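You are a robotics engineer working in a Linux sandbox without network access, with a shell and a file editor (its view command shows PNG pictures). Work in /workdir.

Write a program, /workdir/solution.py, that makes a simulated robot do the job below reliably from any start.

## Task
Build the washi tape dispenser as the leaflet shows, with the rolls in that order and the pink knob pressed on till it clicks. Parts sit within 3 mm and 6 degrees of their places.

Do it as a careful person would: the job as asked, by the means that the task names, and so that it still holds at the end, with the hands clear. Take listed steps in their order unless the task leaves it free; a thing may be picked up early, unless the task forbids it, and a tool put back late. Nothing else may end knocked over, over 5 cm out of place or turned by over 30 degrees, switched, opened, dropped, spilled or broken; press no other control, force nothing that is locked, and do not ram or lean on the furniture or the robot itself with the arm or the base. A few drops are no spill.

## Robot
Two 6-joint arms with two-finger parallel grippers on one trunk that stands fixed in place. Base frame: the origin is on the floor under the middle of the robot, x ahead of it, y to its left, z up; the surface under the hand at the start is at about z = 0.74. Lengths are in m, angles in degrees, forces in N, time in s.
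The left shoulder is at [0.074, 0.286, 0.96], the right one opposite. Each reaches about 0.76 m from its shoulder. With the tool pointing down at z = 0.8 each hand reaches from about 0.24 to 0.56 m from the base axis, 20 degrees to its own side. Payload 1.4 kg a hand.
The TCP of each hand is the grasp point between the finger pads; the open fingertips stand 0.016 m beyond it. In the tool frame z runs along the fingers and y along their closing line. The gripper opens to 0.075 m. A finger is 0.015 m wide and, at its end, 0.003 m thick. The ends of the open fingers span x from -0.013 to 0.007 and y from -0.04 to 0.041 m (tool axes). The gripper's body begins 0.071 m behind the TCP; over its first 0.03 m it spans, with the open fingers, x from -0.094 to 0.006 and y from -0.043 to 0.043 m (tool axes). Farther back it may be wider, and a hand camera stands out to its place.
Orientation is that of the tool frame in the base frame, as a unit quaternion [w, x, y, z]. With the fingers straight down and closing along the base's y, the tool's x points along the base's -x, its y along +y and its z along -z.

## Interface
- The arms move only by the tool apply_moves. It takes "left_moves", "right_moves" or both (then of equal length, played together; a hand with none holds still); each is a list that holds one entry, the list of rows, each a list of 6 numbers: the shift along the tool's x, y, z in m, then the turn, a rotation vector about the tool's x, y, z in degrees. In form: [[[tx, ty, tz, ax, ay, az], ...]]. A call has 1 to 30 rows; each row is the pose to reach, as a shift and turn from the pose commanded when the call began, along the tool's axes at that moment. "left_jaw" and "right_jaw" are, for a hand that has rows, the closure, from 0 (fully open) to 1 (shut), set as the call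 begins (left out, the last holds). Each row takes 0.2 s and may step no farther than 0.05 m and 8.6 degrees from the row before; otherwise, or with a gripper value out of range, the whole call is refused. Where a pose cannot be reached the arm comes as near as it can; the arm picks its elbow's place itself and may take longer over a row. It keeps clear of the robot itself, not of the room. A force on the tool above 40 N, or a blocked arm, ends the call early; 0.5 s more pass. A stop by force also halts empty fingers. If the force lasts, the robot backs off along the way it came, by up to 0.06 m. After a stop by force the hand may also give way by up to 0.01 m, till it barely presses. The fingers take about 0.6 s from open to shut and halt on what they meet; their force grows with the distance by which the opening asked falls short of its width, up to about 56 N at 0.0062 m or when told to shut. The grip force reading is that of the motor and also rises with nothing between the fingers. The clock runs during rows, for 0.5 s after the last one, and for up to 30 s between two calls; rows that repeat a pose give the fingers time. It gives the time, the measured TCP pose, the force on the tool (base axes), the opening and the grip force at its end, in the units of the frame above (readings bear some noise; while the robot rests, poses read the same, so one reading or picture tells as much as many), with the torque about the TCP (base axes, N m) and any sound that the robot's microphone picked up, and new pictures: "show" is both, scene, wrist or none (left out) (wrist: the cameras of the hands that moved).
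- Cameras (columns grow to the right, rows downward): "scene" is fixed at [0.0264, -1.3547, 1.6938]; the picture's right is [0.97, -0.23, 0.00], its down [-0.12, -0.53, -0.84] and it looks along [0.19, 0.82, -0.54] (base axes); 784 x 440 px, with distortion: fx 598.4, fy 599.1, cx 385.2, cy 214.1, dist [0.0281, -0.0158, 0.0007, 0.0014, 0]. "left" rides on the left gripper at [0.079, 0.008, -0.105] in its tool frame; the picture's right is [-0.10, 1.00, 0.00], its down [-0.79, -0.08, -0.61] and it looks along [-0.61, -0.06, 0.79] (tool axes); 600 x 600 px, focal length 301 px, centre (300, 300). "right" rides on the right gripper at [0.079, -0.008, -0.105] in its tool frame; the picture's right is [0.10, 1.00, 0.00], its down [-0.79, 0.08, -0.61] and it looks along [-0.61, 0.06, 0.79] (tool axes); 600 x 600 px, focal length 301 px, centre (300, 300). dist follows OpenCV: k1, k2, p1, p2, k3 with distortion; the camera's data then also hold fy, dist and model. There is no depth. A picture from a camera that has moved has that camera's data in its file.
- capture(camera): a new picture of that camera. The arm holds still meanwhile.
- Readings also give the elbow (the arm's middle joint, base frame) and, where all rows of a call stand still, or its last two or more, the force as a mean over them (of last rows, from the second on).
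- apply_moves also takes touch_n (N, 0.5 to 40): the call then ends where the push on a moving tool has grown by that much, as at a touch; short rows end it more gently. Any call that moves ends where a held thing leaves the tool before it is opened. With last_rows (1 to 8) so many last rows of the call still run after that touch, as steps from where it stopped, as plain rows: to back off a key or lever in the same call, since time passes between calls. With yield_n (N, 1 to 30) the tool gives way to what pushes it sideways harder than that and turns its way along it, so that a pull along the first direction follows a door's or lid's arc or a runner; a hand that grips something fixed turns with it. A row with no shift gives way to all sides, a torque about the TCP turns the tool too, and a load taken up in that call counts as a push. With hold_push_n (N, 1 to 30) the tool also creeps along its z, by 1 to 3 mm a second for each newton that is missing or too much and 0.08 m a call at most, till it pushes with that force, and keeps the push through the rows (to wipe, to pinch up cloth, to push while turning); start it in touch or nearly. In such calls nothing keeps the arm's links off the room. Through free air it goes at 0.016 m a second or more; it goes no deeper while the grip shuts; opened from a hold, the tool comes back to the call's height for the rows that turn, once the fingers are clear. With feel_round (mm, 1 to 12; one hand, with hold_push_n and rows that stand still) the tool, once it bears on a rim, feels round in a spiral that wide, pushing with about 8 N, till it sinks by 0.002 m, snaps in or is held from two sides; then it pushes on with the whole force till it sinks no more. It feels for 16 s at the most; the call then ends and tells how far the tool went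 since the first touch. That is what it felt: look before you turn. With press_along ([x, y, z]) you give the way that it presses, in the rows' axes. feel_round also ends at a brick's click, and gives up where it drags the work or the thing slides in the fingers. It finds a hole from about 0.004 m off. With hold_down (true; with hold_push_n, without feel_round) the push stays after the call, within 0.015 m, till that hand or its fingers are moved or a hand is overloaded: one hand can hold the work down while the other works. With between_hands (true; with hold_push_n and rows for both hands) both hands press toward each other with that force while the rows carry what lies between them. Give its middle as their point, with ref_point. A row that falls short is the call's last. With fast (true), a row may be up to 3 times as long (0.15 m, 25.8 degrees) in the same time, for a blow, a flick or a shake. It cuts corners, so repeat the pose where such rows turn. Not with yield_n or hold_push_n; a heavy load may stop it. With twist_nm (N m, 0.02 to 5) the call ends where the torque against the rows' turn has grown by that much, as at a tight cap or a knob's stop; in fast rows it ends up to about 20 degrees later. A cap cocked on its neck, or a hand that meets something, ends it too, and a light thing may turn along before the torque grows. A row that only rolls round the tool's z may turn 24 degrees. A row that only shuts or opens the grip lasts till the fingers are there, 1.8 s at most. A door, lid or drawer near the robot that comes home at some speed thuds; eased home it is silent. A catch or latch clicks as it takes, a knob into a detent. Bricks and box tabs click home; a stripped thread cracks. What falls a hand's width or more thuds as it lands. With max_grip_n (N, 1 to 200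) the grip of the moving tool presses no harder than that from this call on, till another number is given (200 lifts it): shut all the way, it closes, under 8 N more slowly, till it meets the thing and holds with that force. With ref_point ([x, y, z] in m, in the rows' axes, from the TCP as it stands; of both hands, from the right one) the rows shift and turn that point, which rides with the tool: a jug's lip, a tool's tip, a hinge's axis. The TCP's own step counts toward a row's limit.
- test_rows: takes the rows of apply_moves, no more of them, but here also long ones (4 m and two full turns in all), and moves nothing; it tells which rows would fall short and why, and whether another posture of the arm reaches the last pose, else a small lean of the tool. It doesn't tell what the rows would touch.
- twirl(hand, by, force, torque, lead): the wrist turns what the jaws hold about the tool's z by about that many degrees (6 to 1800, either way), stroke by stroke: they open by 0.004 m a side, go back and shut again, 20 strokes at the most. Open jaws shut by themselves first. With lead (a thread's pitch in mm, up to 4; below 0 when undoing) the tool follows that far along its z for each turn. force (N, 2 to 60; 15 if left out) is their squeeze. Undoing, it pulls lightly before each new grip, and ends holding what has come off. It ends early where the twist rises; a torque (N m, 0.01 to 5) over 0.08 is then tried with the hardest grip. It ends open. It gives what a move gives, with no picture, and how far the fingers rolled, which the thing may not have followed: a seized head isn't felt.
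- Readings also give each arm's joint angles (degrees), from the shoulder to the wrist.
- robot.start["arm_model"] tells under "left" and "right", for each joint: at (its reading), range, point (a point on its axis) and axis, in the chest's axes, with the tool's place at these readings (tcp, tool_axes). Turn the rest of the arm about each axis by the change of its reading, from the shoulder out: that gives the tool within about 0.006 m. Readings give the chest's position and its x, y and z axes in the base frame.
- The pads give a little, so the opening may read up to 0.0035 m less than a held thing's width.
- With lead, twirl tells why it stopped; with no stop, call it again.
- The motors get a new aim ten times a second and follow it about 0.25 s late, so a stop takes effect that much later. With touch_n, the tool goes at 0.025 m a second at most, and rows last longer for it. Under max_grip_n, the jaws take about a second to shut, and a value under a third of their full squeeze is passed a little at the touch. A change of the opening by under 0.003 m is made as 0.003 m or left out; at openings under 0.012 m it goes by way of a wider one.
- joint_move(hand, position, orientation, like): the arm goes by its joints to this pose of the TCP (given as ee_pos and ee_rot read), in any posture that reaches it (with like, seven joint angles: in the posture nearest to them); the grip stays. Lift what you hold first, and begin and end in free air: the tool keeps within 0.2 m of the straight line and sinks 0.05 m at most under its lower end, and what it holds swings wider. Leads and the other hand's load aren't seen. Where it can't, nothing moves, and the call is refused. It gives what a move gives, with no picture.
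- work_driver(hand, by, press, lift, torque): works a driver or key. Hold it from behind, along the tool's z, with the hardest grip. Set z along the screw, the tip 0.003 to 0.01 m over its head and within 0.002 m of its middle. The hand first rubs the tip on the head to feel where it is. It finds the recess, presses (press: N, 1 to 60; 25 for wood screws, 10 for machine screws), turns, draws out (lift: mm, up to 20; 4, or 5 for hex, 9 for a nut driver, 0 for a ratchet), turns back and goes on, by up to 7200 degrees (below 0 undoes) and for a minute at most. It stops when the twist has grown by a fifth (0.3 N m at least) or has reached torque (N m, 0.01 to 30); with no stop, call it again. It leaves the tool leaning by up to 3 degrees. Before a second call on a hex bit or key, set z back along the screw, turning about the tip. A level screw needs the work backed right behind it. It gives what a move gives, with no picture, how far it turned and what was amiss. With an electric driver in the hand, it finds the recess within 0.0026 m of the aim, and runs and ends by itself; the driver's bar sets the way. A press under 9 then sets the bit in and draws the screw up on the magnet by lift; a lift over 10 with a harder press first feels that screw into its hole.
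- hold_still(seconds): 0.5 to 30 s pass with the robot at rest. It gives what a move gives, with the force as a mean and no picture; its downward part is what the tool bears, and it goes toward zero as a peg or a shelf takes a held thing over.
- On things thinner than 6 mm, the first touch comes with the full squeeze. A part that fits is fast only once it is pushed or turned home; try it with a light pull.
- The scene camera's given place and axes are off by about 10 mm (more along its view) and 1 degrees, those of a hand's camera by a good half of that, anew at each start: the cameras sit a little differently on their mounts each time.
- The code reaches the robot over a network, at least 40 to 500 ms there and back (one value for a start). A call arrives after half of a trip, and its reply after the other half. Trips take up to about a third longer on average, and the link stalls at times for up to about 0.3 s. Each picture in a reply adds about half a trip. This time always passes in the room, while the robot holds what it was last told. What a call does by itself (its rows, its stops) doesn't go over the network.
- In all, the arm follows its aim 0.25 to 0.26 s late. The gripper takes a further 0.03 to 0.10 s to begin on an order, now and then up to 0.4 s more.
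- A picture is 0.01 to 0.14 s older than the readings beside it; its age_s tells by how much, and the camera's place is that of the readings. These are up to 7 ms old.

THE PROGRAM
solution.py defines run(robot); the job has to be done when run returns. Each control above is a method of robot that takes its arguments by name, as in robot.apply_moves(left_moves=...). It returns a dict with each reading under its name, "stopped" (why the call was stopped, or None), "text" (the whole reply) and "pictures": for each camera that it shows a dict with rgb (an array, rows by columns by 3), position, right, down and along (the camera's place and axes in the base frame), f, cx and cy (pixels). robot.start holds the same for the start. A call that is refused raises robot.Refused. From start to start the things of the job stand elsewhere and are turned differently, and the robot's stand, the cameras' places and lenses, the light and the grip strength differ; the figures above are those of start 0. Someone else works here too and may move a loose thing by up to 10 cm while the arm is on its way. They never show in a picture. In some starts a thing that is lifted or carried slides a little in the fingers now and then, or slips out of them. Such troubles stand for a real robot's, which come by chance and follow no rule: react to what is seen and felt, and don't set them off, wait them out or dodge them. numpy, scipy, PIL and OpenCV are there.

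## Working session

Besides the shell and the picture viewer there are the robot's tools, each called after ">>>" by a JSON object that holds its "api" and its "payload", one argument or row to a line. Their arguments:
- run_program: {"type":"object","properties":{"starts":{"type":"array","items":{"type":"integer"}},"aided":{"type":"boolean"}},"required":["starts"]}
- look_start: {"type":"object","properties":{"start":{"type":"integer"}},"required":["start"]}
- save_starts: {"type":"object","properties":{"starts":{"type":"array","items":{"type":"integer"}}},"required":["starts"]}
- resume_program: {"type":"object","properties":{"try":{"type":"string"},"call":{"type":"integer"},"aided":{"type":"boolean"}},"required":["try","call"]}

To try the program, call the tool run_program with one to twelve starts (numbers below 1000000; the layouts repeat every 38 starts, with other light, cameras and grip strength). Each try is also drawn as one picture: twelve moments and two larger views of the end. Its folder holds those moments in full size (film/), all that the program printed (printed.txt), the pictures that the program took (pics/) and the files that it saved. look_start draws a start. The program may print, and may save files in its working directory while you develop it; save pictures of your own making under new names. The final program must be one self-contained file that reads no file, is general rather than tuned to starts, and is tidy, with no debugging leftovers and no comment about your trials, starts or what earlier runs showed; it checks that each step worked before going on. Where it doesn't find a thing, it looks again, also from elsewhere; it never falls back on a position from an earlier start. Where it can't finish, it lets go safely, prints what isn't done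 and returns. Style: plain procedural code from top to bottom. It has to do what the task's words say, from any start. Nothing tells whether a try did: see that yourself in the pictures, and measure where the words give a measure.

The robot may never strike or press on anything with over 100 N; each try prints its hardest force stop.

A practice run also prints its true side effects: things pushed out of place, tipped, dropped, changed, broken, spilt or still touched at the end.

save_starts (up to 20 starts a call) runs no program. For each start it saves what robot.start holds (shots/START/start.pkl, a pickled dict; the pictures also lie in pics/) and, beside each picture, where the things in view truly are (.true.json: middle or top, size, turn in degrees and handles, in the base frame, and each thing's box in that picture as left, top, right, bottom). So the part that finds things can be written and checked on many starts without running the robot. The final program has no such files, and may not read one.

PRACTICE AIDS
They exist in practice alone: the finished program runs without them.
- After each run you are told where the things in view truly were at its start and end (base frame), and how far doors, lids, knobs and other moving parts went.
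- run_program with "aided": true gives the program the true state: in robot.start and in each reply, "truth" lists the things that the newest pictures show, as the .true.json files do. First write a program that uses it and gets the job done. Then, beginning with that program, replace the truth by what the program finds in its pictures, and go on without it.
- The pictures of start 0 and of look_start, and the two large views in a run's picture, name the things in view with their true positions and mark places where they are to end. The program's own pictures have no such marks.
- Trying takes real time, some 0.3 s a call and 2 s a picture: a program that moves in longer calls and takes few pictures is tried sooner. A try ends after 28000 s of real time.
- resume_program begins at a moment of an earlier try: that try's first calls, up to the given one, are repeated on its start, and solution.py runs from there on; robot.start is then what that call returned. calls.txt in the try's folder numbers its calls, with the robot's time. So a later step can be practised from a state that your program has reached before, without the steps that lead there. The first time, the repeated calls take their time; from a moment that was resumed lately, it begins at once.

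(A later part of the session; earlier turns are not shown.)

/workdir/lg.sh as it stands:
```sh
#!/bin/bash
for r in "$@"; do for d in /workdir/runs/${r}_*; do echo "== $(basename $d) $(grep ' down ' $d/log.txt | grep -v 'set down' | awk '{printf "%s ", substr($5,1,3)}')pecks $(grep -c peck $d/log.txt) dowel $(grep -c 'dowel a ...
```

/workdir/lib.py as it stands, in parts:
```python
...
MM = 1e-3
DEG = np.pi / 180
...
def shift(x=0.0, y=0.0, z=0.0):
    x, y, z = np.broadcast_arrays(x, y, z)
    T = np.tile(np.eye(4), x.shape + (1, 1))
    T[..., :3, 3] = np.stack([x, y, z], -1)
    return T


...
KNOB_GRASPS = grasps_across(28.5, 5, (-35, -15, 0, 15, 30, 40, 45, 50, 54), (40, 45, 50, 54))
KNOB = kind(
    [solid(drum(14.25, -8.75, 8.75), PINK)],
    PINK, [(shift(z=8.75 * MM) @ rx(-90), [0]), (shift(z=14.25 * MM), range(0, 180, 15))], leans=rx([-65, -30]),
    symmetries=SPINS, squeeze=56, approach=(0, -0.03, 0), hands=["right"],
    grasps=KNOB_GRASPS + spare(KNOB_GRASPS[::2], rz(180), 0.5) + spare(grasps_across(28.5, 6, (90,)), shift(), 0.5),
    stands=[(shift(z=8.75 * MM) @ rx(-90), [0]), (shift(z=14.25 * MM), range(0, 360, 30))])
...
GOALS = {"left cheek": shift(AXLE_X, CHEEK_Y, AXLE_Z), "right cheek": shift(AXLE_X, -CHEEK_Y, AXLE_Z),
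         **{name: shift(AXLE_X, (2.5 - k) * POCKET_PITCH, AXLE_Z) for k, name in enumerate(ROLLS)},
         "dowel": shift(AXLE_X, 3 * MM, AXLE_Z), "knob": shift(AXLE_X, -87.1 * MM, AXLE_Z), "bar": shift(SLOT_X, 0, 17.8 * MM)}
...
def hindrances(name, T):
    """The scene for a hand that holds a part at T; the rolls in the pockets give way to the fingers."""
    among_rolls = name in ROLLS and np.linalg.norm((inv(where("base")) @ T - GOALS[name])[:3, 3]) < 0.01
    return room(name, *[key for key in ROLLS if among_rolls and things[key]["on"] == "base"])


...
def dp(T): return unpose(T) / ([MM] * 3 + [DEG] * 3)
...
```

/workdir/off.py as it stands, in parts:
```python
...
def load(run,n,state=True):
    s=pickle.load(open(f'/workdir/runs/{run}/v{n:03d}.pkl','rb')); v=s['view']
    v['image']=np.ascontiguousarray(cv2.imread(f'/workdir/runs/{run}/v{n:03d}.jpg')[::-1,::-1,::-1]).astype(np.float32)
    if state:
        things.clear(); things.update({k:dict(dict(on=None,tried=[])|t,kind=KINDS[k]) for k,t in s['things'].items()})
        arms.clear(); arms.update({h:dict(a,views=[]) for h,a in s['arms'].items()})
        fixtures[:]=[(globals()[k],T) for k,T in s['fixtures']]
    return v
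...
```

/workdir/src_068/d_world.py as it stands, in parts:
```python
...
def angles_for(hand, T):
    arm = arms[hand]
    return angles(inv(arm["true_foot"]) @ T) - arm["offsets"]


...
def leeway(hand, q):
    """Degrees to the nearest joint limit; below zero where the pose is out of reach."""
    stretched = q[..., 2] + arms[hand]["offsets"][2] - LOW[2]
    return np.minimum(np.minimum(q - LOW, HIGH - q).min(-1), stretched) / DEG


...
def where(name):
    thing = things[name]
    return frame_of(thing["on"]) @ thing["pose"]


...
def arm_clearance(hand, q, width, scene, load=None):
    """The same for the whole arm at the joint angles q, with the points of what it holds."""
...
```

>>> {"api": "run_program", "payload": {
  "starts": [93001,93004,93007,93010,93013,93016,93019,93022,93025,93028,93031,93034]
}}

```text
start 93001: the program ran to its end; ended at 1267 s after 527 calls; force stops 0; side effects: none; picture: runs/069_start93001/film.png
truly, at the start (base frame, m): dispenser cheek middle [0.34, 0.25, 0.773], turned -90.0 degrees; dispenser cheek middle [0.34, -0.09, 0.773], turned -90.0 degrees; patterned roll middle [0.494, -0.249, 0.753], turned 105.0 degrees; patterned roll middle [0.386, 0.445, 0.753], turned -147.0 degrees; patterned roll middle [0.387, -0.239, 0.753], turned -87.0 degrees; patterned roll middle [0.421, 0.309, 0.753], turned 108.0 degrees; patterned roll middle [0.55, -0.103, 0.753], turned 136.0 degrees; patterned roll middle [0.377, 0.126, 0.753], turned -71.0 degrees; dowel middle [0.313, 0.081, 0.767], turned 0.0 degrees; tear bar middle [0.391, -0.047, 0.762], turned 178.0 degrees; end knob middle [0.256, 0.004, 0.753], turned -114.0 degrees; taping board middle [0.43, 0.08, 0.751], turned -90.0 degrees;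 dispenser base middle [0.476, 0.08, 0.76], turned -90.0 degrees; tape dispenser leaflet middle [0.73, 0.152, 0.873], turned -85.0 degrees
truly, at the end (base frame, m): dispenser cheek middle [0.491, 0.153, 0.777], turned -90.0 degrees; dispenser cheek middle [0.491, 0.008, 0.777], turned -90.0 degrees; patterned roll middle [0.491, 0.132, 0.784], turned -180.0 degrees; patterned roll middle [0.49, 0.111, 0.784], turned -2.0 degrees; patterned roll middle [0.491, 0.091, 0.784], turned -180.0 degrees; patterned roll middle [0.49, 0.07, 0.784], turned 179.0 degrees; patterned roll middle [0.49, 0.048, 0.784], turned 179.0 degrees; patterned roll middle [0.491, 0.028, 0.784], turned -179.0 degrees; dowel middle [0.492, 0.084, 0.784], turned 0.0 degrees; tear bar middle [0.444, 0.08, 0.766], turned 90.0 degrees; end knob middle [0.492, -0.008, 0.783], turned 0.0 degrees

start 93004: the program ran to its end; ended at 888 s after 426 calls; force stops 0; side effects: none; picture: runs/069_start93004/film.png
truly, at the start (base frame, m): dispenser cheek middle [0.34, 0.25, 0.773], turned -90.0 degrees; dispenser cheek middle [0.34, -0.09, 0.773], turned -90.0 degrees; patterned roll middle [0.589, -0.138, 0.753], turned -2.0 degrees; patterned roll middle [0.58, 0.38, 0.753], turned -106.0 degrees; patterned roll middle [0.477, -0.249, 0.753], turned -151.0 degrees; patterned roll middle [0.565, 0.125, 0.753], turned -169.0 degrees; patterned roll middle [0.361, -0.25, 0.753], turned 87.0 degrees; patterned roll middle [0.3, 0.302, 0.753], turned -99.0 degrees; dowel middle [0.313, 0.081, 0.767], turned 0.0 degrees; tear bar middle [0.404, 0.303, 0.762], turned 93.0 degrees; end knob middle [0.261, -0.183, 0.754], turned 48.0 degrees; taping board middle [0.43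, 0.08, 0.751], turned -90.0 degrees; dispenser base middle [0.476, 0.08, 0.76], turned -90.0 degrees
truly, at the end (base frame, m): dispenser cheek middle [0.492, 0.152, 0.777], turned -90.0 degrees; dispenser cheek middle [0.492, 0.006, 0.777], turned -90.0 degrees; patterned roll middle [0.492, 0.132, 0.784], turned 0.0 degrees; patterned roll middle [0.492, 0.111, 0.784], turned 179.0 degrees; patterned roll middle [0.492, 0.09, 0.784], turned -1.0 degrees; patterned roll middle [0.491, 0.069, 0.784], turned 180.0 degrees; patterned roll middle [0.49, 0.048, 0.784], turned -2.0 degrees; patterned roll middle [0.49, 0.028, 0.784], turned -179.0 degrees; dowel middle [0.492, 0.083, 0.784], turned 0.0 degrees; tear bar middle [0.444, 0.08, 0.766], turned 90.0 degrees; end knob middle [0.492, -0.009, 0.783], turned 0.0 degrees

start 93007: the program ran to its end; ended at 782 s after 364 calls; force stops 0; side effects: none; picture: runs/069_start93007/film.png
truly, at the start (base frame, m): dispenser cheek middle [0.34, 0.2, 0.773], turned -90.0 degrees; dispenser cheek middle [0.34, -0.14, 0.773], turned -90.0 degrees; patterned roll middle [0.526, -0.224, 0.753], turned 38.0 degrees; patterned roll middle [0.479, 0.173, 0.753], turned -6.0 degrees; patterned roll middle [0.378, -0.204, 0.753], turned 8.0 degrees; patterned roll middle [0.412, 0.395, 0.753], turned -172.0 degrees; patterned roll middle [0.283, -0.251, 0.753], turned -7.0 degrees; patterned roll middle [0.266, 0.202, 0.753], turned 174.0 degrees; dowel middle [0.313, 0.031, 0.767], turned 0.0 degrees; tear bar middle [0.579, 0.211, 0.762], turned 148.0 degrees; end knob middle [0.29, -0.186, 0.755], turned -46.0 degrees; taping board middle [0.43, 0.03, 0.751], turned -90.0 degrees;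 dispenser base middle [0.476, 0.03, 0.76], turned -90.0 degrees
truly, at the end (base frame, m): dispenser cheek middle [0.49, 0.103, 0.777], turned -90.0 degrees; dispenser cheek middle [0.49, -0.042, 0.777], turned -90.0 degrees; patterned roll middle [0.489, 0.082, 0.784], turned 179.0 degrees; patterned roll middle [0.49, 0.061, 0.784], turned -1.0 degrees; patterned roll middle [0.49, 0.04, 0.784], turned 178.0 degrees; patterned roll middle [0.49, 0.019, 0.784], turned -1.0 degrees; patterned roll middle [0.489, -0.002, 0.784], turned 178.0 degrees; patterned roll middle [0.491, -0.022, 0.784], turned -1.0 degrees; dowel middle [0.489, 0.035, 0.784], turned 0.0 degrees; tear bar middle [0.443, 0.03, 0.766], turned 90.0 degrees; end knob middle [0.489, -0.057, 0.783], turned 180.0 degrees

start 93010: the program ran to its end; ended at 1003 s after 425 calls; force stops 0; side effects: none; picture: runs/069_start93010/film.png
truly, at the start (base frame, m): dispenser cheek middle [0.44, 0.3, 0.773], turned -90.0 degrees; dispenser cheek middle [0.44, -0.04, 0.773], turned -90.0 degrees; patterned roll middle [0.687, -0.037, 0.753], turned 107.0 degrees; patterned roll middle [0.452, 0.45, 0.753], turned 133.0 degrees; patterned roll middle [0.514, -0.2, 0.753], turned -86.0 degrees; patterned roll middle [0.656, 0.407, 0.753], turned 46.0 degrees; patterned roll middle [0.664, -0.136, 0.753], turned 129.0 degrees; patterned roll middle [0.69, 0.33, 0.753], turned -97.0 degrees; dowel middle [0.413, 0.131, 0.767], turned 0.0 degrees; tear bar middle [0.456, 0.08, 0.762], turned 88.0 degrees; end knob middle [0.377, -0.095, 0.755], turned -178.0 degrees; taping board middle [0.53, 0.13, 0.751], turned -90.0 degrees; dispenser base middle [0.576, 0.13,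 0.76], turned -90.0 degrees
truly, at the end (base frame, m): dispenser cheek middle [0.591, 0.203, 0.777], turned -90.0 degrees; dispenser cheek middle [0.591, 0.057, 0.777], turned -90.0 degrees; patterned roll middle [0.591, 0.183, 0.784], turned -2.0 degrees; patterned roll middle [0.592, 0.162, 0.784], turned 180.0 degrees; patterned roll middle [0.591, 0.14, 0.784], turned -1.0 degrees; patterned roll middle [0.59, 0.119, 0.784], turned 179.0 degrees; patterned roll middle [0.591, 0.098, 0.784], turned -1.0 degrees; patterned roll middle [0.592, 0.077, 0.784], turned 0.0 degrees; dowel middle [0.59, 0.135, 0.783], turned 0.0 degrees; tear bar middle [0.543, 0.13, 0.766], turned 90.0 degrees; end knob middle [0.59, 0.043, 0.783], turned 0.0 degrees

start 93013: the program ran to its end; ended at 825 s after 390 calls; force stops 0; side effects: none; picture: runs/069_start93013/film.png
truly, at the start (base frame, m): dispenser cheek middle [0.34, 0.25, 0.773], turned -90.0 degrees; dispenser cheek middle [0.34, -0.09, 0.773], turned -90.0 degrees; patterned roll middle [0.486, -0.27, 0.753], turned -106.0 degrees; patterned roll middle [0.586, 0.073, 0.753], turned -101.0 degrees; patterned roll middle [0.383, 0.079, 0.753], turned -70.0 degrees; patterned roll middle [0.304, 0.4, 0.753], turned -165.0 degrees; patterned roll middle [0.381, -0.278, 0.753], turned 174.0 degrees; patterned roll middle [0.297, 0.307, 0.753], turned 161.0 degrees; dowel middle [0.313, 0.081, 0.767], turned 0.0 degrees; tear bar middle [0.576, 0.233, 0.762], turned -33.0 degrees; end knob middle [0.552, -0.172, 0.755], turned 15.0 degrees; taping board middle [0.43, 0.08, 0.751], turned -90.0 degrees; dispenser base middle [0.476, 0.08, 0.76], turned -90.0 degrees
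truly, at the end (base frame, m): dispenser cheek middle [0.491, 0.152, 0.777], turned -90.0 degrees; dispenser cheek middle [0.491, 0.007, 0.777], turned -90.0 degrees; patterned roll middle [0.49, 0.133, 0.785], turned 180.0 degrees; patterned roll middle [0.49, 0.112, 0.784], turned 179.0 degrees; patterned roll middle [0.492, 0.091, 0.784], turned 179.0 degrees; patterned roll middle [0.492, 0.069, 0.784], turned -1.0 degrees; patterned roll middle [0.492, 0.048, 0.784], turned 0.0 degrees; patterned roll middle [0.49, 0.027, 0.784], turned -180.0 degrees; dowel middle [0.492, 0.083, 0.784], turned 180.0 degrees; tear bar middle [0.444, 0.08, 0.766], turned -90.0 degrees; end knob middle [0.492, -0.009, 0.783], turned 180.0 degrees

start 93016: the program ran to its end; ended at 1225 s after 508 calls; force stops 0; side effects: none; picture: runs/069_start93016/film.png
truly, at the start (base frame, m): dispenser cheek middle [0.34, 0.25, 0.773], turned -90.0 degrees; dispenser cheek middle [0.34, -0.09, 0.773], turned -90.0 degrees; patterned roll middle [0.329, -0.049, 0.753], turned 90.0 degrees; patterned roll middle [0.393, 0.435, 0.753], turned -89.0 degrees; patterned roll middle [0.418, -0.235, 0.753], turned -107.0 degrees; patterned roll middle [0.253, 0.119, 0.751], turned 167.0 degrees; patterned roll middle [0.273, -0.259, 0.753], turned -67.0 degrees; patterned roll middle [0.502, 0.439, 0.753], turned 4.0 degrees; dowel middle [0.313, 0.081, 0.767], turned 0.0 degrees; tear bar middle [0.578, 0.014, 0.762], turned -89.0 degrees; end knob middle [0.548, -0.103, 0.755], turned 23.0 degrees; taping board middle [0.43, 0.08, 0.751], turned -90.0 degrees; dispenser base middle [0.476, 0.08, 0.76], turned -90.0 degrees
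truly, at the end (base frame, m): dispenser cheek middle [0.491, 0.153, 0.777], turned -90.0 degrees; dispenser cheek middle [0.491, 0.007, 0.777], turned -90.0 degrees; patterned roll middle [0.49, 0.133, 0.784], turned 179.0 degrees; patterned roll middle [0.491, 0.112, 0.785], turned 178.0 degrees; patterned roll middle [0.492, 0.091, 0.784], turned 179.0 degrees; patterned roll middle [0.49, 0.07, 0.784], turned -2.0 degrees; patterned roll middle [0.49, 0.049, 0.784], turned 180.0 degrees; patterned roll middle [0.491, 0.027, 0.784], turned -2.0 degrees; dowel middle [0.49, 0.084, 0.783], turned 0.0 degrees; tear bar middle [0.444, 0.08, 0.766], turned -90.0 degrees; end knob middle [0.49, -0.008, 0.783], turned 0.0 degrees

start 93019: the program ran to its end; ended at 869 s after 380 calls; force stops 0; side effects: none; picture: runs/069_start93019/film.png
truly, at the start (base frame, m): dispenser cheek middle [0.39, 0.25, 0.773], turned -90.0 degrees; dispenser cheek middle [0.39, -0.09, 0.773], turned -90.0 degrees; patterned roll middle [0.622, 0.011, 0.753], turned -89.0 degrees; patterned roll middle [0.585, 0.426, 0.753], turned -130.0 degrees; patterned roll middle [0.381, -0.209, 0.753], turned -158.0 degrees; patterned roll middle [0.487, 0.373, 0.753], turned 98.0 degrees; patterned roll middle [0.577, -0.097, 0.753], turned -2.0 degrees; patterned roll middle [0.491, 0.442, 0.753], turned 96.0 degrees; dowel middle [0.363, 0.081, 0.767], turned 0.0 degrees; tear bar middle [0.394, 0.327, 0.762], turned 56.0 degrees; end knob middle [0.451, -0.095, 0.755], turned 107.0 degrees; taping board middle [0.48, 0.08, 0.751], turned -90.0 degrees; dispenser base middle [0.526, 0.08, 0.76], turned -90.0 degrees
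truly, at the end (base frame, m): dispenser cheek middle [0.54, 0.152, 0.777], turned -90.0 degrees; dispenser cheek middle [0.54, 0.007, 0.777], turned -90.0 degrees; patterned roll middle [0.541, 0.133, 0.784], turned -1.0 degrees; patterned roll middle [0.541, 0.112, 0.784], turned -180.0 degrees; patterned roll middle [0.539, 0.09, 0.784], turned 180.0 degrees; patterned roll middle [0.539, 0.07, 0.784], turned 0.0 degrees; patterned roll middle [0.541, 0.049, 0.784], turned -180.0 degrees; patterned roll middle [0.54, 0.027, 0.784], turned -179.0 degrees; dowel middle [0.54, 0.084, 0.784], turned -180.0 degrees; tear bar middle [0.493, 0.08, 0.766], turned -90.0 degrees; end knob middle [0.54, -0.008, 0.783], turned 0.0 degrees

start 93022: the program ran to its end; ended at 991 s after 372 calls; force stops 0; side effects: none; picture: runs/069_start93022/film.png
truly, at the start (base frame, m): dispenser cheek middle [0.34, 0.15, 0.773], turned -90.0 degrees; dispenser cheek middle [0.34, -0.19, 0.773], turned -90.0 degrees; patterned roll middle [0.448, -0.366, 0.753], turned -113.0 degrees; patterned roll middle [0.463, 0.147, 0.753], turned 166.0 degrees; patterned roll middle [0.547, -0.287, 0.753], turned -126.0 degrees; patterned roll middle [0.586, 0.014, 0.753], turned -98.0 degrees; patterned roll middle [0.585, 0.12, 0.753], turned -122.0 degrees; patterned roll middle [0.517, 0.293, 0.753], turned 23.0 degrees; dowel middle [0.313, -0.019, 0.767], turned 0.0 degrees; tear bar middle [0.4, 0.102, 0.762], turned 93.0 degrees; end knob middle [0.273, -0.359, 0.755], turned -47.0 degrees; taping board middle [0.43, -0.02, 0.751], turned -90.0 degrees; dispenser base middle [0.476, -0.02, 0.76], turned -90.0 degrees
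truly, at the end (base frame, m): dispenser cheek middle [0.49, 0.053, 0.777], turned -90.0 degrees; dispenser cheek middle [0.491, -0.093, 0.777], turned -90.0 degrees; patterned roll middle [0.49, 0.032, 0.784], turned -1.0 degrees; patterned roll middle [0.491, 0.011, 0.784], turned -1.0 degrees; patterned roll middle [0.491, -0.01, 0.784], turned -180.0 degrees; patterned roll middle [0.49, -0.031, 0.784], turned 178.0 degrees; patterned roll middle [0.491, -0.052, 0.784], turned -1.0 degrees; patterned roll middle [0.489, -0.072, 0.784], turned -179.0 degrees; dowel middle [0.491, -0.015, 0.784], turned -180.0 degrees; tear bar middle [0.443, -0.02, 0.766], turned 90.0 degrees; end knob middle [0.491, -0.107, 0.784], turned 0.0 degrees

start 93025: the program ran to its end; ended at 767 s after 376 calls; force stops 0; side effects: none; picture: runs/069_start93025/film.png
truly, at the start (base frame, m): dispenser cheek middle [0.39, 0.25, 0.773], turned -90.0 degrees; dispenser cheek middle [0.39, -0.09, 0.773], turned -90.0 degrees; patterned roll middle [0.325, -0.256, 0.753], turned 31.0 degrees; patterned roll middle [0.428, 0.192, 0.753], turned 81.0 degrees; patterned roll middle [0.399, -0.15, 0.753], turned -178.0 degrees; patterned roll middle [0.373, 0.323, 0.753], turned 53.0 degrees; patterned roll middle [0.571, -0.187, 0.753], turned 29.0 degrees; patterned roll middle [0.545, 0.399, 0.753], turned 166.0 degrees; dowel middle [0.363, 0.081, 0.767], turned 0.0 degrees; tear bar middle [0.425, 0.08, 0.762], turned -90.0 degrees; end knob middle [0.631, 0.005, 0.755], turned 28.0 degrees; taping board middle [0.48, 0.08, 0.751], turned -90.0 degrees; dispenser base middle [0.526, 0.08, 0.76], turned -90.0 degrees
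truly, at the end (base frame, m): dispenser cheek middle [0.541, 0.153, 0.777], turned -90.0 degrees; dispenser cheek middle [0.54, 0.007, 0.777], turned -90.0 degrees; patterned roll middle [0.54, 0.132, 0.784], turned 178.0 degrees; patterned roll middle [0.54, 0.111, 0.785], turned 0.0 degrees; patterned roll middle [0.54, 0.09, 0.784], turned 178.0 degrees; patterned roll middle [0.541, 0.07, 0.784], turned 180.0 degrees; patterned roll middle [0.541, 0.048, 0.784], turned -2.0 degrees; patterned roll middle [0.541, 0.028, 0.784], turned 0.0 degrees; dowel middle [0.541, 0.085, 0.784], turned 0.0 degrees; tear bar middle [0.493, 0.08, 0.766], turned -90.0 degrees; end knob middle [0.54, -0.007, 0.783], turned 179.0 degrees

start 93028: the program ran to its end; ended at 857 s after 398 calls; force stops 0; side effects: none; picture: runs/069_start93028/film.png
truly, at the start (base frame, m): dispenser cheek middle [0.44, 0.1, 0.773], turned -90.0 degrees; dispenser cheek middle [0.44, -0.24, 0.773], turned -90.0 degrees; patterned roll middle [0.516, -0.343, 0.753], turned -116.0 degrees; patterned roll middle [0.408, 0.255, 0.753], turned -117.0 degrees; patterned roll middle [0.634, -0.395, 0.753], turned 175.0 degrees; patterned roll middle [0.636, 0.288, 0.753], turned -84.0 degrees; patterned roll middle [0.674, -0.057, 0.753], turned 143.0 degrees; patterned roll middle [0.37, 0.134, 0.753], turned -157.0 degrees; dowel middle [0.413, -0.069, 0.767], turned 0.0 degrees; tear bar middle [0.373, -0.319, 0.762], turned 51.0 degrees; end knob middle [0.366, -0.083, 0.755], turned -178.0 degrees
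truly, at the end (base frame, m): dispenser cheek middle [0.59, 0.003, 0.777], turned -90.0 degrees; dispenser cheek middle [0.591, -0.143, 0.777], turned -90.0 degrees; patterned roll middle [0.591, -0.018, 0.784], turned 179.0 degrees; patterned roll middle [0.591, -0.038, 0.784], turned -2.0 degrees; patterned roll middle [0.59, -0.059, 0.784], turned 180.0 degrees; patterned roll middle [0.59, -0.081, 0.784], turned -1.0 degrees; patterned roll middle [0.59, -0.101, 0.784], turned 180.0 degrees; patterned roll middle [0.59, -0.122, 0.784], turned -178.0 degrees; dowel middle [0.59, -0.065, 0.783], turned 0.0 degrees; tear bar middle [0.543, -0.07, 0.766], turned 90.0 degrees; end knob middle [0.59, -0.157, 0.783], turned 0.0 degrees

start 93031: the program ran to its end; ended at 818 s after 390 calls; force stops 0; side effects: none; picture: runs/069_start93031/film.png
truly, at the start (base frame, m): dispenser cheek middle [0.39, 0.1, 0.773], turned -90.0 degrees; dispenser cheek middle [0.39, -0.24, 0.773], turned -90.0 degrees; patterned roll middle [0.372, -0.403, 0.753], turned -40.0 degrees; patterned roll middle [0.442, 0.281, 0.753], turned 93.0 degrees; patterned roll middle [0.559, -0.408, 0.753], turned -22.0 degrees; patterned roll middle [0.567, 0.089, 0.753], turned 48.0 degrees; patterned roll middle [0.638, -0.24, 0.753], turned -29.0 degrees; patterned roll middle [0.573, 0.164, 0.753], turned 177.0 degrees; dowel middle [0.363, -0.069, 0.767], turned 0.0 degrees; tear bar middle [0.281, -0.192, 0.748], turned -109.0 degrees; end knob middle [0.57, -0.239, 0.755], turned 57.0 degrees; taping board middle [0.48, -0.07, 0.751], turned -90.0 degrees; dispenser base middle [0.526, -0.07, 0.76], turned -90.0 degrees
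truly, at the end (base frame, m): dispenser cheek middle [0.54, 0.003, 0.777], turned -90.0 degrees; dispenser cheek middle [0.54, -0.142, 0.777], turned -90.0 degrees; patterned roll middle [0.539, -0.017, 0.784], turned -2.0 degrees; patterned roll middle [0.539, -0.039, 0.784], turned 179.0 degrees; patterned roll middle [0.539, -0.059, 0.784], turned -2.0 degrees; patterned roll middle [0.541, -0.081, 0.785], turned 179.0 degrees; patterned roll middle [0.54, -0.102, 0.784], turned 0.0 degrees; patterned roll middle [0.541, -0.123, 0.784], turned -1.0 degrees; dowel middle [0.539, -0.065, 0.784], turned 0.0 degrees; tear bar middle [0.493, -0.07, 0.766], turned -90.0 degrees; end knob middle [0.539, -0.156, 0.783], turned 0.0 degrees

start 93034: the program ran to its end; ended at 1058 s after 464 calls; force stops 0; side effects: none; picture: runs/069_start93034/film.png
truly, at the start (base frame, m): dispenser cheek middle [0.39, 0.3, 0.773], turned -90.0 degrees; dispenser cheek middle [0.39, -0.04, 0.773], turned -90.0 degrees; patterned roll middle [0.595, -0.135, 0.753], turned -56.0 degrees; patterned roll middle [0.522, 0.271, 0.753], turned -39.0 degrees; patterned roll middle [0.471, -0.229, 0.753], turned -70.0 degrees; patterned roll middle [0.512, 0.446, 0.753], turned 22.0 degrees; patterned roll middle [0.483, -0.05, 0.753], turned 109.0 degrees; patterned roll middle [0.637, 0.334, 0.753], turned -147.0 degrees; dowel middle [0.363, 0.131, 0.767], turned 0.0 degrees; tear bar middle [0.374, -0.091, 0.762], turned 173.0 degrees; end knob middle [0.619, 0.005, 0.755], turned -176.0 degrees; taping board middle [0.48, 0.13, 0.751], turned -90.0 degrees; dispenser base middle [0.526, 0.13, 0.76], turned -90.0 degrees
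truly, at the end (base frame, m): dispenser cheek middle [0.556, 0.196, 0.782], turned -94.0 degrees; dispenser cheek middle [0.543, 0.052, 0.777], turned -94.0 degrees; patterned roll middle [0.552, 0.177, 0.784], turned 175.0 degrees; patterned roll middle [0.549, 0.156, 0.784], turned -5.0 degrees; patterned roll middle [0.548, 0.135, 0.784], turned 175.0 degrees; patterned roll middle [0.546, 0.114, 0.784], turned -5.0 degrees; patterned roll middle [0.546, 0.093, 0.784], turned -6.0 degrees; patterned roll middle [0.543, 0.072, 0.784], turned -5.0 degrees; dowel middle [0.55, 0.127, 0.786], turned -1.0 degrees; tear bar middle [0.374, -0.091, 0.762], turned 173.0 degrees; end knob middle [0.619, 0.005, 0.755], turned -176.0 degrees
Stopped, as the place of the knob is out of reach. Not in place: knob, bar
```

```bash
cd /workdir; N=6 ./lg.sh 069; n=$(grep -n "plan dowel" runs/069_start93034/log.txt | head -1 | cut -d: -f1); sed -n "$n,+150p" runs/069_start93034/log.txt | sed 's/ [0-9]*s [0-9]*r//' | cut -c1-130 | grep -v "out of reach" | head -130
```

```text
== 069_start93001 lef rig rig rig rig rig rig rig rig red ora yel gre blu pur bar pecks 1 dowel 7
[132] FAILED the right cheek does not go in
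[315] FAILED the blue slipped out of the fingers
[347] FAILED the purple is not where it was
[362] FAILED the purple is not where it was
== 069_start93004 lef rig red ora yel gre gre gre blu pur bar pecks 1 dowel 7
[154] FAILED the yellow is not where it was
== 069_start93007 lef lef rig red ora yel gre blu pur bar pecks 1 dowel 7
== 069_start93010 lef lef lef rig red ora yel gre blu pur bar pecks 1 dowel 7
[220] FAILED the green slipped out of the fingers
== 069_start93013 lef rig red ora yel gre blu pur bar pecks 1 dowel 7
[179] FAILED the green is not where it was
== 069_start93016 lef lef rig red ora yel gre blu pur bar bar bar bar bar bar bar bar pecks 1 dowel 10
[53] FAILED out of reach
[459] FAILED the bar does not go in
[477] FAILED the fingers missed the bar
== 069_start93019 lef rig red ora yel gre blu pur bar pecks 1 dowel 7
== 069_start93022 lef rig red ora yel gre blu pur bar pecks 1 dowel 7
== 069_start93025 lef rig red ora yel gre blu pur bar pecks 1 dowel 7
[259] FAILED out of reach
== 069_start93028 lef rig rig red ora yel gre blu pur bar pecks 1 dowel 8
== 069_start93031 lef rig red ora yel gre blu pur bar pecks 1 dowel 7
== 069_start93034 lef rig red ora yel gre blu pur pecks 0 dowel 25
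[396] FAILED the place of the knob is out of reach
[400] FAILED the place of the knob is out of reach
[402] FAILED the place of the knob is out of reach
[404] FAILED the place of the knob is out of reach
[406] FAILED the place of the knob is out of reach
[408] FAILED the place of the knob is out of reach
Stopped, as the place of the knob is out of reach. Not in place: knob, bar
[290] plan dowel left 1 0.2 3.81 None
[293] VIEW 77 left
[293] measure dowel 0.89 1.0 0.99 [-0.19  0.   -0.33] [ 0.18 -0.03  0.57]
[294] at grasp [ 0.14 -0.03 -0.65  0.15 -0.1  -0.08]
[295] width 27.5 28.6
[299] VIEW 78 left
[299] grip dowel 0.72 [0.17 0.58 0.25 0.14 0.03 0.22]
[299] grip wide dowel 0.71 [0.17 0.58 0.26 0.15 0.04 0.22]
[301] VIEW 79 left
[301] base 0.83 [-2.13  1.97 -3.35  0.11 -0.26  0.14]
[301] grip dowel 0.68 [-0.04 -0.16 -0.06  0.07  0.1   0.11]
[301] grip wide dowel 0.68 [-0.04 -0.16 -0.05  0.07  0.11  0.1 ]
[303] VIEW 80 left
[303] base 0.85 [-0.19 -0.76 -0.8   0.25  0.48 -0.26]
[303] grip dowel 0.63 [ 0.08 -0.06  0.04  0.05 -0.24  0.07]
[303] grip wide dowel 0.69 [ 0.08 -0.05  0.04  0.05 -0.24  0.07]
[307] dowel before [ -2.02 161.47   0.72   0.05   0.19   0.02]
[309] VIEW 81 left
[309] base 0.86 [-0.26 -2.16  0.18  0.14  0.12  0.03]
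[309] dowel at 0.14 [  1.5  156.72  -4.04   2.03  -0.29   0.4 ] [ 0.2  3.8 -0.3]
[313] dowel before [  0.72 161.92   0.25  -0.06  -0.07  -0.07]
[315] VIEW 82 left
[315] base 0.77 [-0.18 -1.82  0.02 -0.25 -0.43  0.87]
[315] base wide 0.75 [ 0.47 -7.04 -0.73 -0.44 -0.51  0.58]
[315] dowel at 0.14 [  3.01 144.3   -2.56  -0.28   0.9   -0.47] [ 1.2  0.2 -0.9]
[317] VIEW 83 left
[317] base 0.79 [ 0.27 -1.92 -0.13 -0.11  0.1  -0.25]
[317] dowel at 0.11 [  1.96 115.42  -0.45   0.81  -0.2    0.23] [0.6 0.1 0.7]
[320] VIEW 84 left
[320] base 0.91 [ 0.33 -0.21  0.48  0.13  0.51 -0.38]
[320] dowel at 0.11 [  0.52 114.03  -1.05   0.76  -0.55   0.7 ] [0.2 0.2 0.4]
[323] VIEW 85 left
[323] base 0.77 [-0.23  0.63 -0.1  -0.07 -0.03  0.22]
[323] base wide 0.81 [-0.36  2.35  0.14  0.    0.02  0.24]
[323] dowel at 0.11 [  1.77 111.11  -1.27   0.08   0.08   0.16] [ 0.4  0.9 -0.6]
[325] VIEW 86 left
[325] base 0.84 [ 0.72 -1.59  0.07  0.02  0.36 -0.73]
[325] dowel at 0.08 [-0.49 83.34  0.13  1.38 -0.2   0.71] [0.9 0.  0.8]
[327] VIEW 87 left
[327] base 0.87 [ 0.78  1.08  0.36 -0.14  0.13 -0.31]
[327] dowel at 0.05 [ 0.67 48.39 -0.04  0.52 -0.26  0.26] [-0.8  0.4 -0.3]
[329] VIEW 88 left
[329] base 0.87 [ 0.65  0.67  0.31  0.08  0.1  -0.68]
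[329] dowel at 0.03 [ 2.05 33.46 -0.98  1.58 -0.5   0.83] [-5.   2.3  3. ]
[332] VIEW 89 left
[332] base 0.92 [-0.19  2.31  0.84  0.18 -0.1   0.43]
[332] dowel at 0.03 [ 1.19 24.23 -0.02 -0.74 -0.2   0.3 ] [0.2 1.1 0.8]
[334] VIEW 90 left
[334] base 0.92 [ 0.06  0.78  0.48 -0.22 -0.1   0.07]
[334] dowel at 0.01 [ 0.52 13.   -0.26  0.22 -0.17 -0.02] [ 0.9 -0.3 -1.2]
[337] dowel at 0 [ 1.72  7.26 -2.74  1.04 -0.18  0.17] [-3.3  2.9  3.8]
[338] VIEW 91 right
[338] measure right cheek 0.66 0.95 0.91 [3.97 0.72 0.65] [-0.64 -4.59  0.26]
[338] peg 0.81 [-0.64 -4.59  0.26]
[340] VIEW 92 left
[340] base 0.92 [-0.69  0.5   0.7  -0.31  0.24 -0.59]
[341] dowel at 0 [ 1.26  6.85 -2.76  1.16 -0.22  0.52] [-5.1  4.3  3.6]
[342] VIEW 93 right
[342] measure right cheek 0.65 0.98 0.93 [1.74 1.26 1.58] [-0.57 -7.24  0.54]
[342] peg 0.77 [-0.57 -7.24  0.54]
[344] VIEW 94 left
[344] base 0.93 [ 0.67  0.03  0.18 -0.02 -0.1   0.02]
[345] dowel at 0 [ 1.54  6.59 -3.29  1.64 -0.38  0.22] [-2.7  2.5  2. ]
[346] VIEW 95 right
[346] measure right cheek 0.66 0.97 0.93 [1.76 1.87 1.88] [-1.21 -7.39  0.24]
[346] peg 0.74 [-1.21 -7.39  0.24]
[348] VIEW 96 left
[348] base 0.94 [ 0.21  0.14 -0.23  0.03  0.06 -0.2 ]
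[349] dowel at 0 [ 1.35  5.09 -3.09  1.59 -0.23 -0.09] [-3.   2.8  3.7]
[350] VIEW 97 right
[350] measure right cheek 0.6 0.96 0.94 [ 1.57 -0.62  0.42] [ 0.39 -7.26  0.22]
[350] peg 0.78 [ 0.39 -7.26  0.22]
[352] VIEW 98 left
[352] base 0.92 [ 0.5  -0.53  0.12 -0.01  0.03 -0.38]
[353] dowel at 0 [ 2.26  5.47 -3.78  1.8  -0.49  0.5 ] [-3.8  3.6  2.7]
[354] VIEW 99 right
[354] measure right cheek 0.6 0.97 0.95 [1.69 1.5  1.61] [ 0.4  -8.73  0.55]
[354] peg 0.81 [ 0.4  -8.73  0.55]
[356] VIEW 100 left
[356] base 0.91 [ 0.88 -0.09  0.1  -0.04 -0.12 -0.22]
[357] dowel at 0 [ 1.31  6.81 -2.6   1.2  -0.34  0.41] [-3.8  3.8  3.1]
[358] VIEW 101 right
[358] measure right cheek 0.68 0.98 0.94 [ 5.01 -0.07  0.79] [ 0.1  -7.04  0.14]
[358] peg 0.89 [ 0.1  -7.04  0.14]
[360] VIEW 102 left
[360] base 0.92 [ 0.22 -0.72 -0.07  0.08  0.05 -0.09]
[361] dowel at 0 [ 3.19  7.18 -2.95  1.49 -0.32  1.33] [-1.6  2.8  1.5]
[362] VIEW 103 right
[362] measure right cheek 0.65 0.99 0.95 [3.14 0.17 0.63] [-0.1  -8.31  0.45]
[362] peg 0.72 [-0.1  -8.31  0.45]
[364] VIEW 104 left
[364] base 0.91 [ 0.3   0.11 -0.09 -0.02  0.   -0.2 ]
[365] dowel at 0 [ 2.24  6.24 -3.75  1.59 -0.34  0.41] [-3.5  4.   2.9]
[366] VIEW 105 right
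[366] measure right cheek 0.63 0.97 0.95 [ 0.99 -0.55  0.2 ] [ 0.92 -8.22  0.21]
[366] peg 0.72 [ 0.92 -8.22  0.21]
[368] VIEW 106 left
[368] base 0.81 [-2.01  0.11  0.94 -0.37  0.65 -2.1 ]
[369] dowel at 0 [ 1.55  2.6  -2.58  1.62  0.01  1.15] [-3.4  1.9  1.9]
[370] VIEW 107 right
[370] measure right cheek 0.47 0.95 0.95 [-0.1  -2.71  3.06] [-1.05 -8.07  0.08]
[370] peg 0.98 [-1.05 -8.07  0.08]
[372] VIEW 108 left
[372] base 0.81 [ 1.48 -0.69  0.62 -0.53 -0.35  0.9 ]
[373] dowel at 0 [ 1.94  9.31 -3.1   1.14 -0.23  0.54] [-4.2  4.3  2.3]
[374] VIEW 109 right
[374] measure right cheek 0.66 0.98 0.93 [5.61 1.04 1.32] [ 0.96 -6.5  -0.27]
[374] peg 1.05 [ 0.96 -6.5  -0.27]
[376] VIEW 110 left
[376] base 0.9 [ 1.53 -0.43 -1.43  0.77 -0.11 -0.08]
[377] dowel at 0 [ 2.63  5.43 -3.78  2.03 -0.46 -0.41] [-1.9  3.   1.3]
[378] VIEW 111 right
[378] measure right cheek 0.59 0.97 0.97 [3.33 0.81 2.  ] [ 0.   -7.43  0.5 ]
[378] peg 0.81 [ 0.   -7.43  0.5 ]
[380] VIEW 112 left
[380] base 0.8 [-2.14  0.43  0.84 -0.45  0.63 -1.94]
[381] dowel at 0 [ 2.68  4.47 -1.72  0.88 -0.43  1.56] [-4.8  3.5  3.4]
[382] VIEW 113 right
[382] measure right cheek 0.51 0.97 0.95 [ 1.02 -2.57  4.18] [-0.98 -9.66  0.14]
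[382] peg 0.85 [-0.98 -9.66  0.14]
[384] VIEW 114 left
[384] base 0.82 [ 2.27 -0.83  0.72 -0.34 -0.55  1.35]
[385] dowel at 0 [ 2.58  3.13 -2.08  1.23 -0.23  1.61] [-1.1  2.4  1.3]
[386] VIEW 115 right
[386] measure right cheek 0.31 0.95 0.87 [-16.67  -0.49  -0.29] [ 0.   -4.94  0.12]
[386] peg 0.55 [ 0.   -4.94  0.12]
[388] VIEW 116 left
[388] base 0.88 [ 0.57  0.46 -1.17  0.7  -0.   -0.1 ]
[389] dowel at 0 [ 3.38  6.46 -2.31  0.37 -0.37  0.98] [-3.6  3.2  3.1]
[390] VIEW 117 right
```

```bash
cd /workdir && n=$(grep -n "VIEW 117" runs/069_start93034/log.txt | head -1 | cut -d: -f1); sed -n "$n,+22p" runs/069_start93034/log.txt | sed 's/ [0-9]*s [0-9]*r//' | cut -c1-130; python3 show.py 069_start93034 3 1.6 90:130,150,470,450 91:130,150,470,450 99:130,150,470,450 115:130,150,470,450 117:130,150,470,450 119:130,150,470,450
```

```text
[390] VIEW 117 right
[390] measure right cheek 0.58 0.98 0.96 [2.66 1.05 0.64] [ -0.55 -10.13   0.32]
[390] peg 0.78 [ -0.55 -10.13   0.32]
[392] VIEW 118 left
[392] base 0.94 [ 1.41 -1.12 -0.14  0.17 -0.16 -0.03]
[393] dowel at 0 [ 0.89  1.75 -3.54  2.55  0.11  0.02] [-0.9  1.8  1.3]
[394] VIEW 119 right
[394] measure right cheek 0.73 0.87 0.88 [0.16 0.07 1.04] [ 0.59 -2.78 -0.31]
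[394] peg 2.36 [ 0.59 -2.78 -0.31]
[396] STATE 396
[396] FAILED the place of the knob is out of reach
[400] FAILED the place of the knob is out of reach
[402] FAILED the place of the knob is out of reach
[404] FAILED the place of the knob is out of reach
[406] FAILED the place of the knob is out of reach
[408] FAILED the place of the knob is out of reach
[410] FAILED the place of the knob is out of reach
[412] FAILED the place of the knob is out of reach
[414] FAILED the place of the knob is out of reach
[416] FAILED the place of the knob is out of reach
[418] FAILED the place of the knob is out of reach
[420] FAILED the place of the knob is out of reach
[422] FAILED the place of the knob is out of reach
```

View /workdir/v/m.jpg

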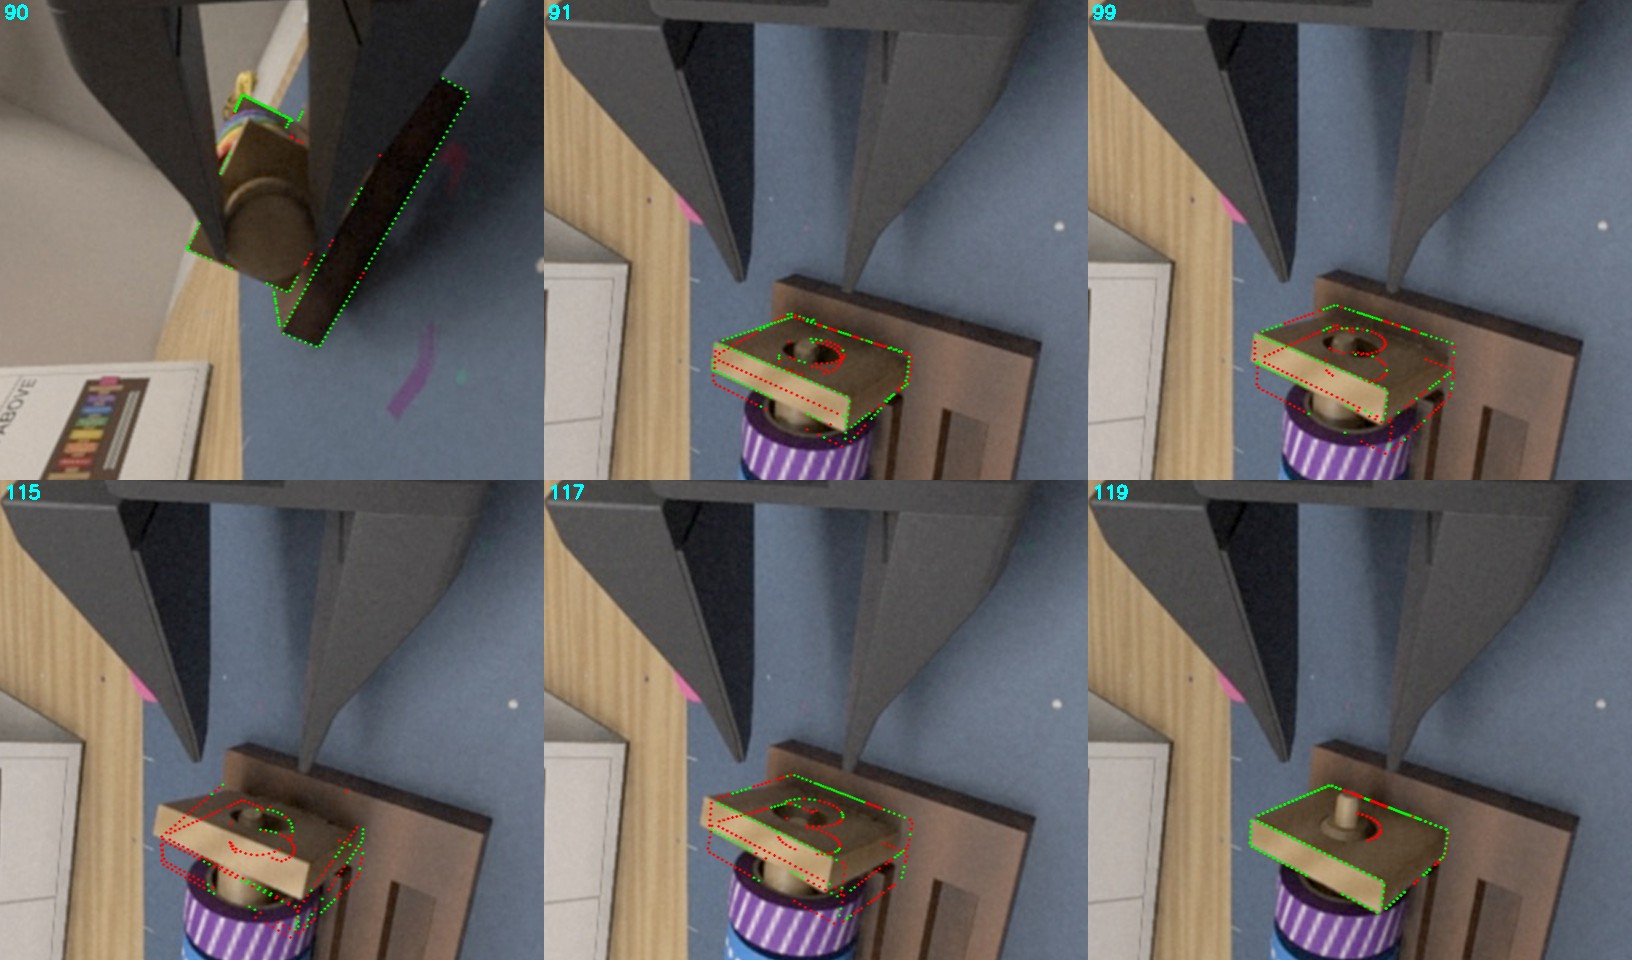

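```bash
cd /workdir && for d in runs/06[2-9]_*; do [ -f $d/log.txt ] && echo "$(grep -c 'dowel at 0 ' $d/log.txt) $(grep -c 'dowel at' $d/log.txt) $(basename $d)"; done | sort -rn | head -22; cat > /tmp/t.py <<'E'
exec(open('/workdir/off.py').read())
v=load('069_start93034',120)
print(dp(where('base')))
goal=where('base')@GOALS['knob']
for hold in KNOB_GRASPS:
    tools=goal@KNOB['symmetries']@hold['tool']
    ends=np.array([tools,shift(*KNOB['approach'])@tools]); q=angles_for('right',ends); sp=leeway('right',q)
    k=np.where(tools[:,2,2]<-0.2,sp.min(0),-99).argmax()
    print(hold['final'],sp[:,k].round(1),(q[0,k]/DEG).round(0),arm_clearance('right',q[0,k:k+1],hold['width']+3*MM,hindrances('knob',goal))/MM)
E
python3 /tmp/t.py; sed -n 1,125p src/d_world.py
```

```text
15 25 069_start93034
11 25 067_start71027
11 19 068_start82008
8 23 065_start850003
8 19 065_start604217
4 11 068_start82022
3 9 064_start65536
3 17 064_start5077
3 11 062_start305
2 8 062_start302
2 8 062_start301
2 10 069_start93016
1 9 065_start5077
1 8 069_start93028
1 8 068_start82030
1 8 068_start82000
1 8 068_start71006
1 8 067_start71014
1 8 065_start777778
1 8 065_start61020
1 8 064_start47111
1 7 069_start93031


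# ---------------------------------------------------------------- what is known of the room

things = {}    # name: its kind, what it is on (a hand, the base or None for the table) and its pose there
fixtures = []  # (solids, pose) of all that stays where it is
sounds = []    # what the microphone has picked up


def tool_at(hand, q):
    """Where the tool truly is at the joint angles q."""
    arm = arms[hand]
    return arm["true_foot"] @ links(q + arm["offsets"])[3]


def angles_for(hand, T):
    arm = arms[hand]
    return angles(inv(arm["true_foot"]) @ T) - arm["offsets"]


def tool(hand):
    return tool_at(hand, arms[hand]["q"])


def leeway(hand, q):
    """Degrees to the nearest joint limit; below zero where the pose is out of reach."""
    stretched = q[..., 2] + arms[hand]["offsets"][2] - LOW[2]
    return np.minimum(np.minimum(q - LOW, HIGH - q).min(-1), stretched) / DEG


def frame_of(holder):
    return np.eye(4) if holder is None else things["base"]["pose"] if holder == "base" else tool(holder)


def where(name):
    thing = things[name]
    return frame_of(thing["on"]) @ thing["pose"]


def record(name, T, on=None):
    things[name].update(on=on, pose=inv(frame_of(on)) @ T)


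def held_by(hand):
    return next((name for name, thing in things.items() if thing["on"] == hand), None)


def lose(name):
    things[name].update(last=where(name), on=None, pose=None)


def arm_scene(hand, q, width):
    arm = arms[hand]
    elbow, forearm, wrist, T = [arm["true_foot"] @ link for link in links(q + arm["offsets"])]
    return hand_scene(T, width) + [(WRIST, wrist), (ARM_LINK, forearm), (ARM_LINK, elbow)]


def room(*without):
    """The scene without the arms and without the named things."""
    return fixtures + [(thing["kind"]["solids"], where(name)) for name, thing in things.items()
                       if name not in without and thing["pose"] is not None]


def obstacles(hand, *without):
    """All that this arm has to keep clear of."""
    other = arms[OTHER[hand]]
    return room(*without, held_by(hand)) + arm_scene(OTHER[hand], other["q"], other["width"])


def clearance(points, scene, enough=0.04):
    """How near each set of points (..., n, 3) comes to the scene."""
    flat = points.reshape(-1, 3)
    gap = np.full(len(flat), enough)
    low, high = flat.min(0), flat.max(0)
    for solids, T in scene:
        for body in solids:
            corners = carry(T, body["corners"])
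            a, b = corners.min(0) - enough, corners.max(0) + enough
            if (a < high).all() and (b > low).all():
                i = np.flatnonzero(((flat > a) & (flat < b)).all(1))
                gap[i] = np.minimum(gap[i], outside(body, (flat[i] - T[:3, 3]) @ T[:3, :3]))
    return gap.reshape(points.shape[:-1])


def hand_clearance(tools, width, scene):
    """The hand's least gap to the scene, less an allowance that grows with the distance from the fingertips."""
    points = hand_skin(width)
    allowance = 0.06 * np.hypot(points[:, 0], points[:, 2] - 0.016)
    return (clearance(carry(tools, points), scene) - allowance).min(-1)


def arm_clearance(hand, q, width, scene, load=None):
    """The same for the whole arm at the joint angles q, with the points of what it holds."""
    arm = arms[hand]
    _, forearm, wrist, tools = [arm["true_foot"] @ link for link in links(q + arm["offsets"])]
    points = np.concatenate([carry(wrist, WRIST_SKIN), carry(forearm, LINK_SKIN)], -2)
    gap = np.minimum(hand_clearance(tools, width, scene), clearance(points, scene).min(-1) - 0.01)
    return gap if load is None else np.minimum(gap, clearance(carry(tools, load), scene).min(-1))


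def load_of(hand):
    held = things.get(held_by(hand))
    return held and carry(held["pose"], held["kind"]["skin"])


# ---------------------------------------------------------------- moving

FRICTION = np.array([0.29, 0.40, 0.25, 0.28, 0.22, 0.22]) * DEG  # by so much a joint trails its aim
STIFFNESS = np.array([75, 75, 75, 14, 12, 10])  # N m per radian
BACKLASH = np.array([0.12, 0, 0, 0, 0, 0]) * DEG


class Failed(Exception):
    """A step did not work."""


def read_pose(reply, hand):
    w, x, y, z = reply[hand + "_ee_rot"]
    T = shift(*reply[hand + "_ee_pos"])
    T[:3, :3] = Rotation.from_quat([x, y, z, w]).as_matrix()
    return T


def read_camera(picture):
    T = shift(*picture["position"])Traceback (most recent call last):
  File "/tmp/t.py", line 2, in <module>
    v=load('069_start93034',120)
  File "<string>", line 10, in load
FileNotFoundError: [Errno 2] No such file or directory: '/workdir/runs/069_start93034/v120.pkl'
```

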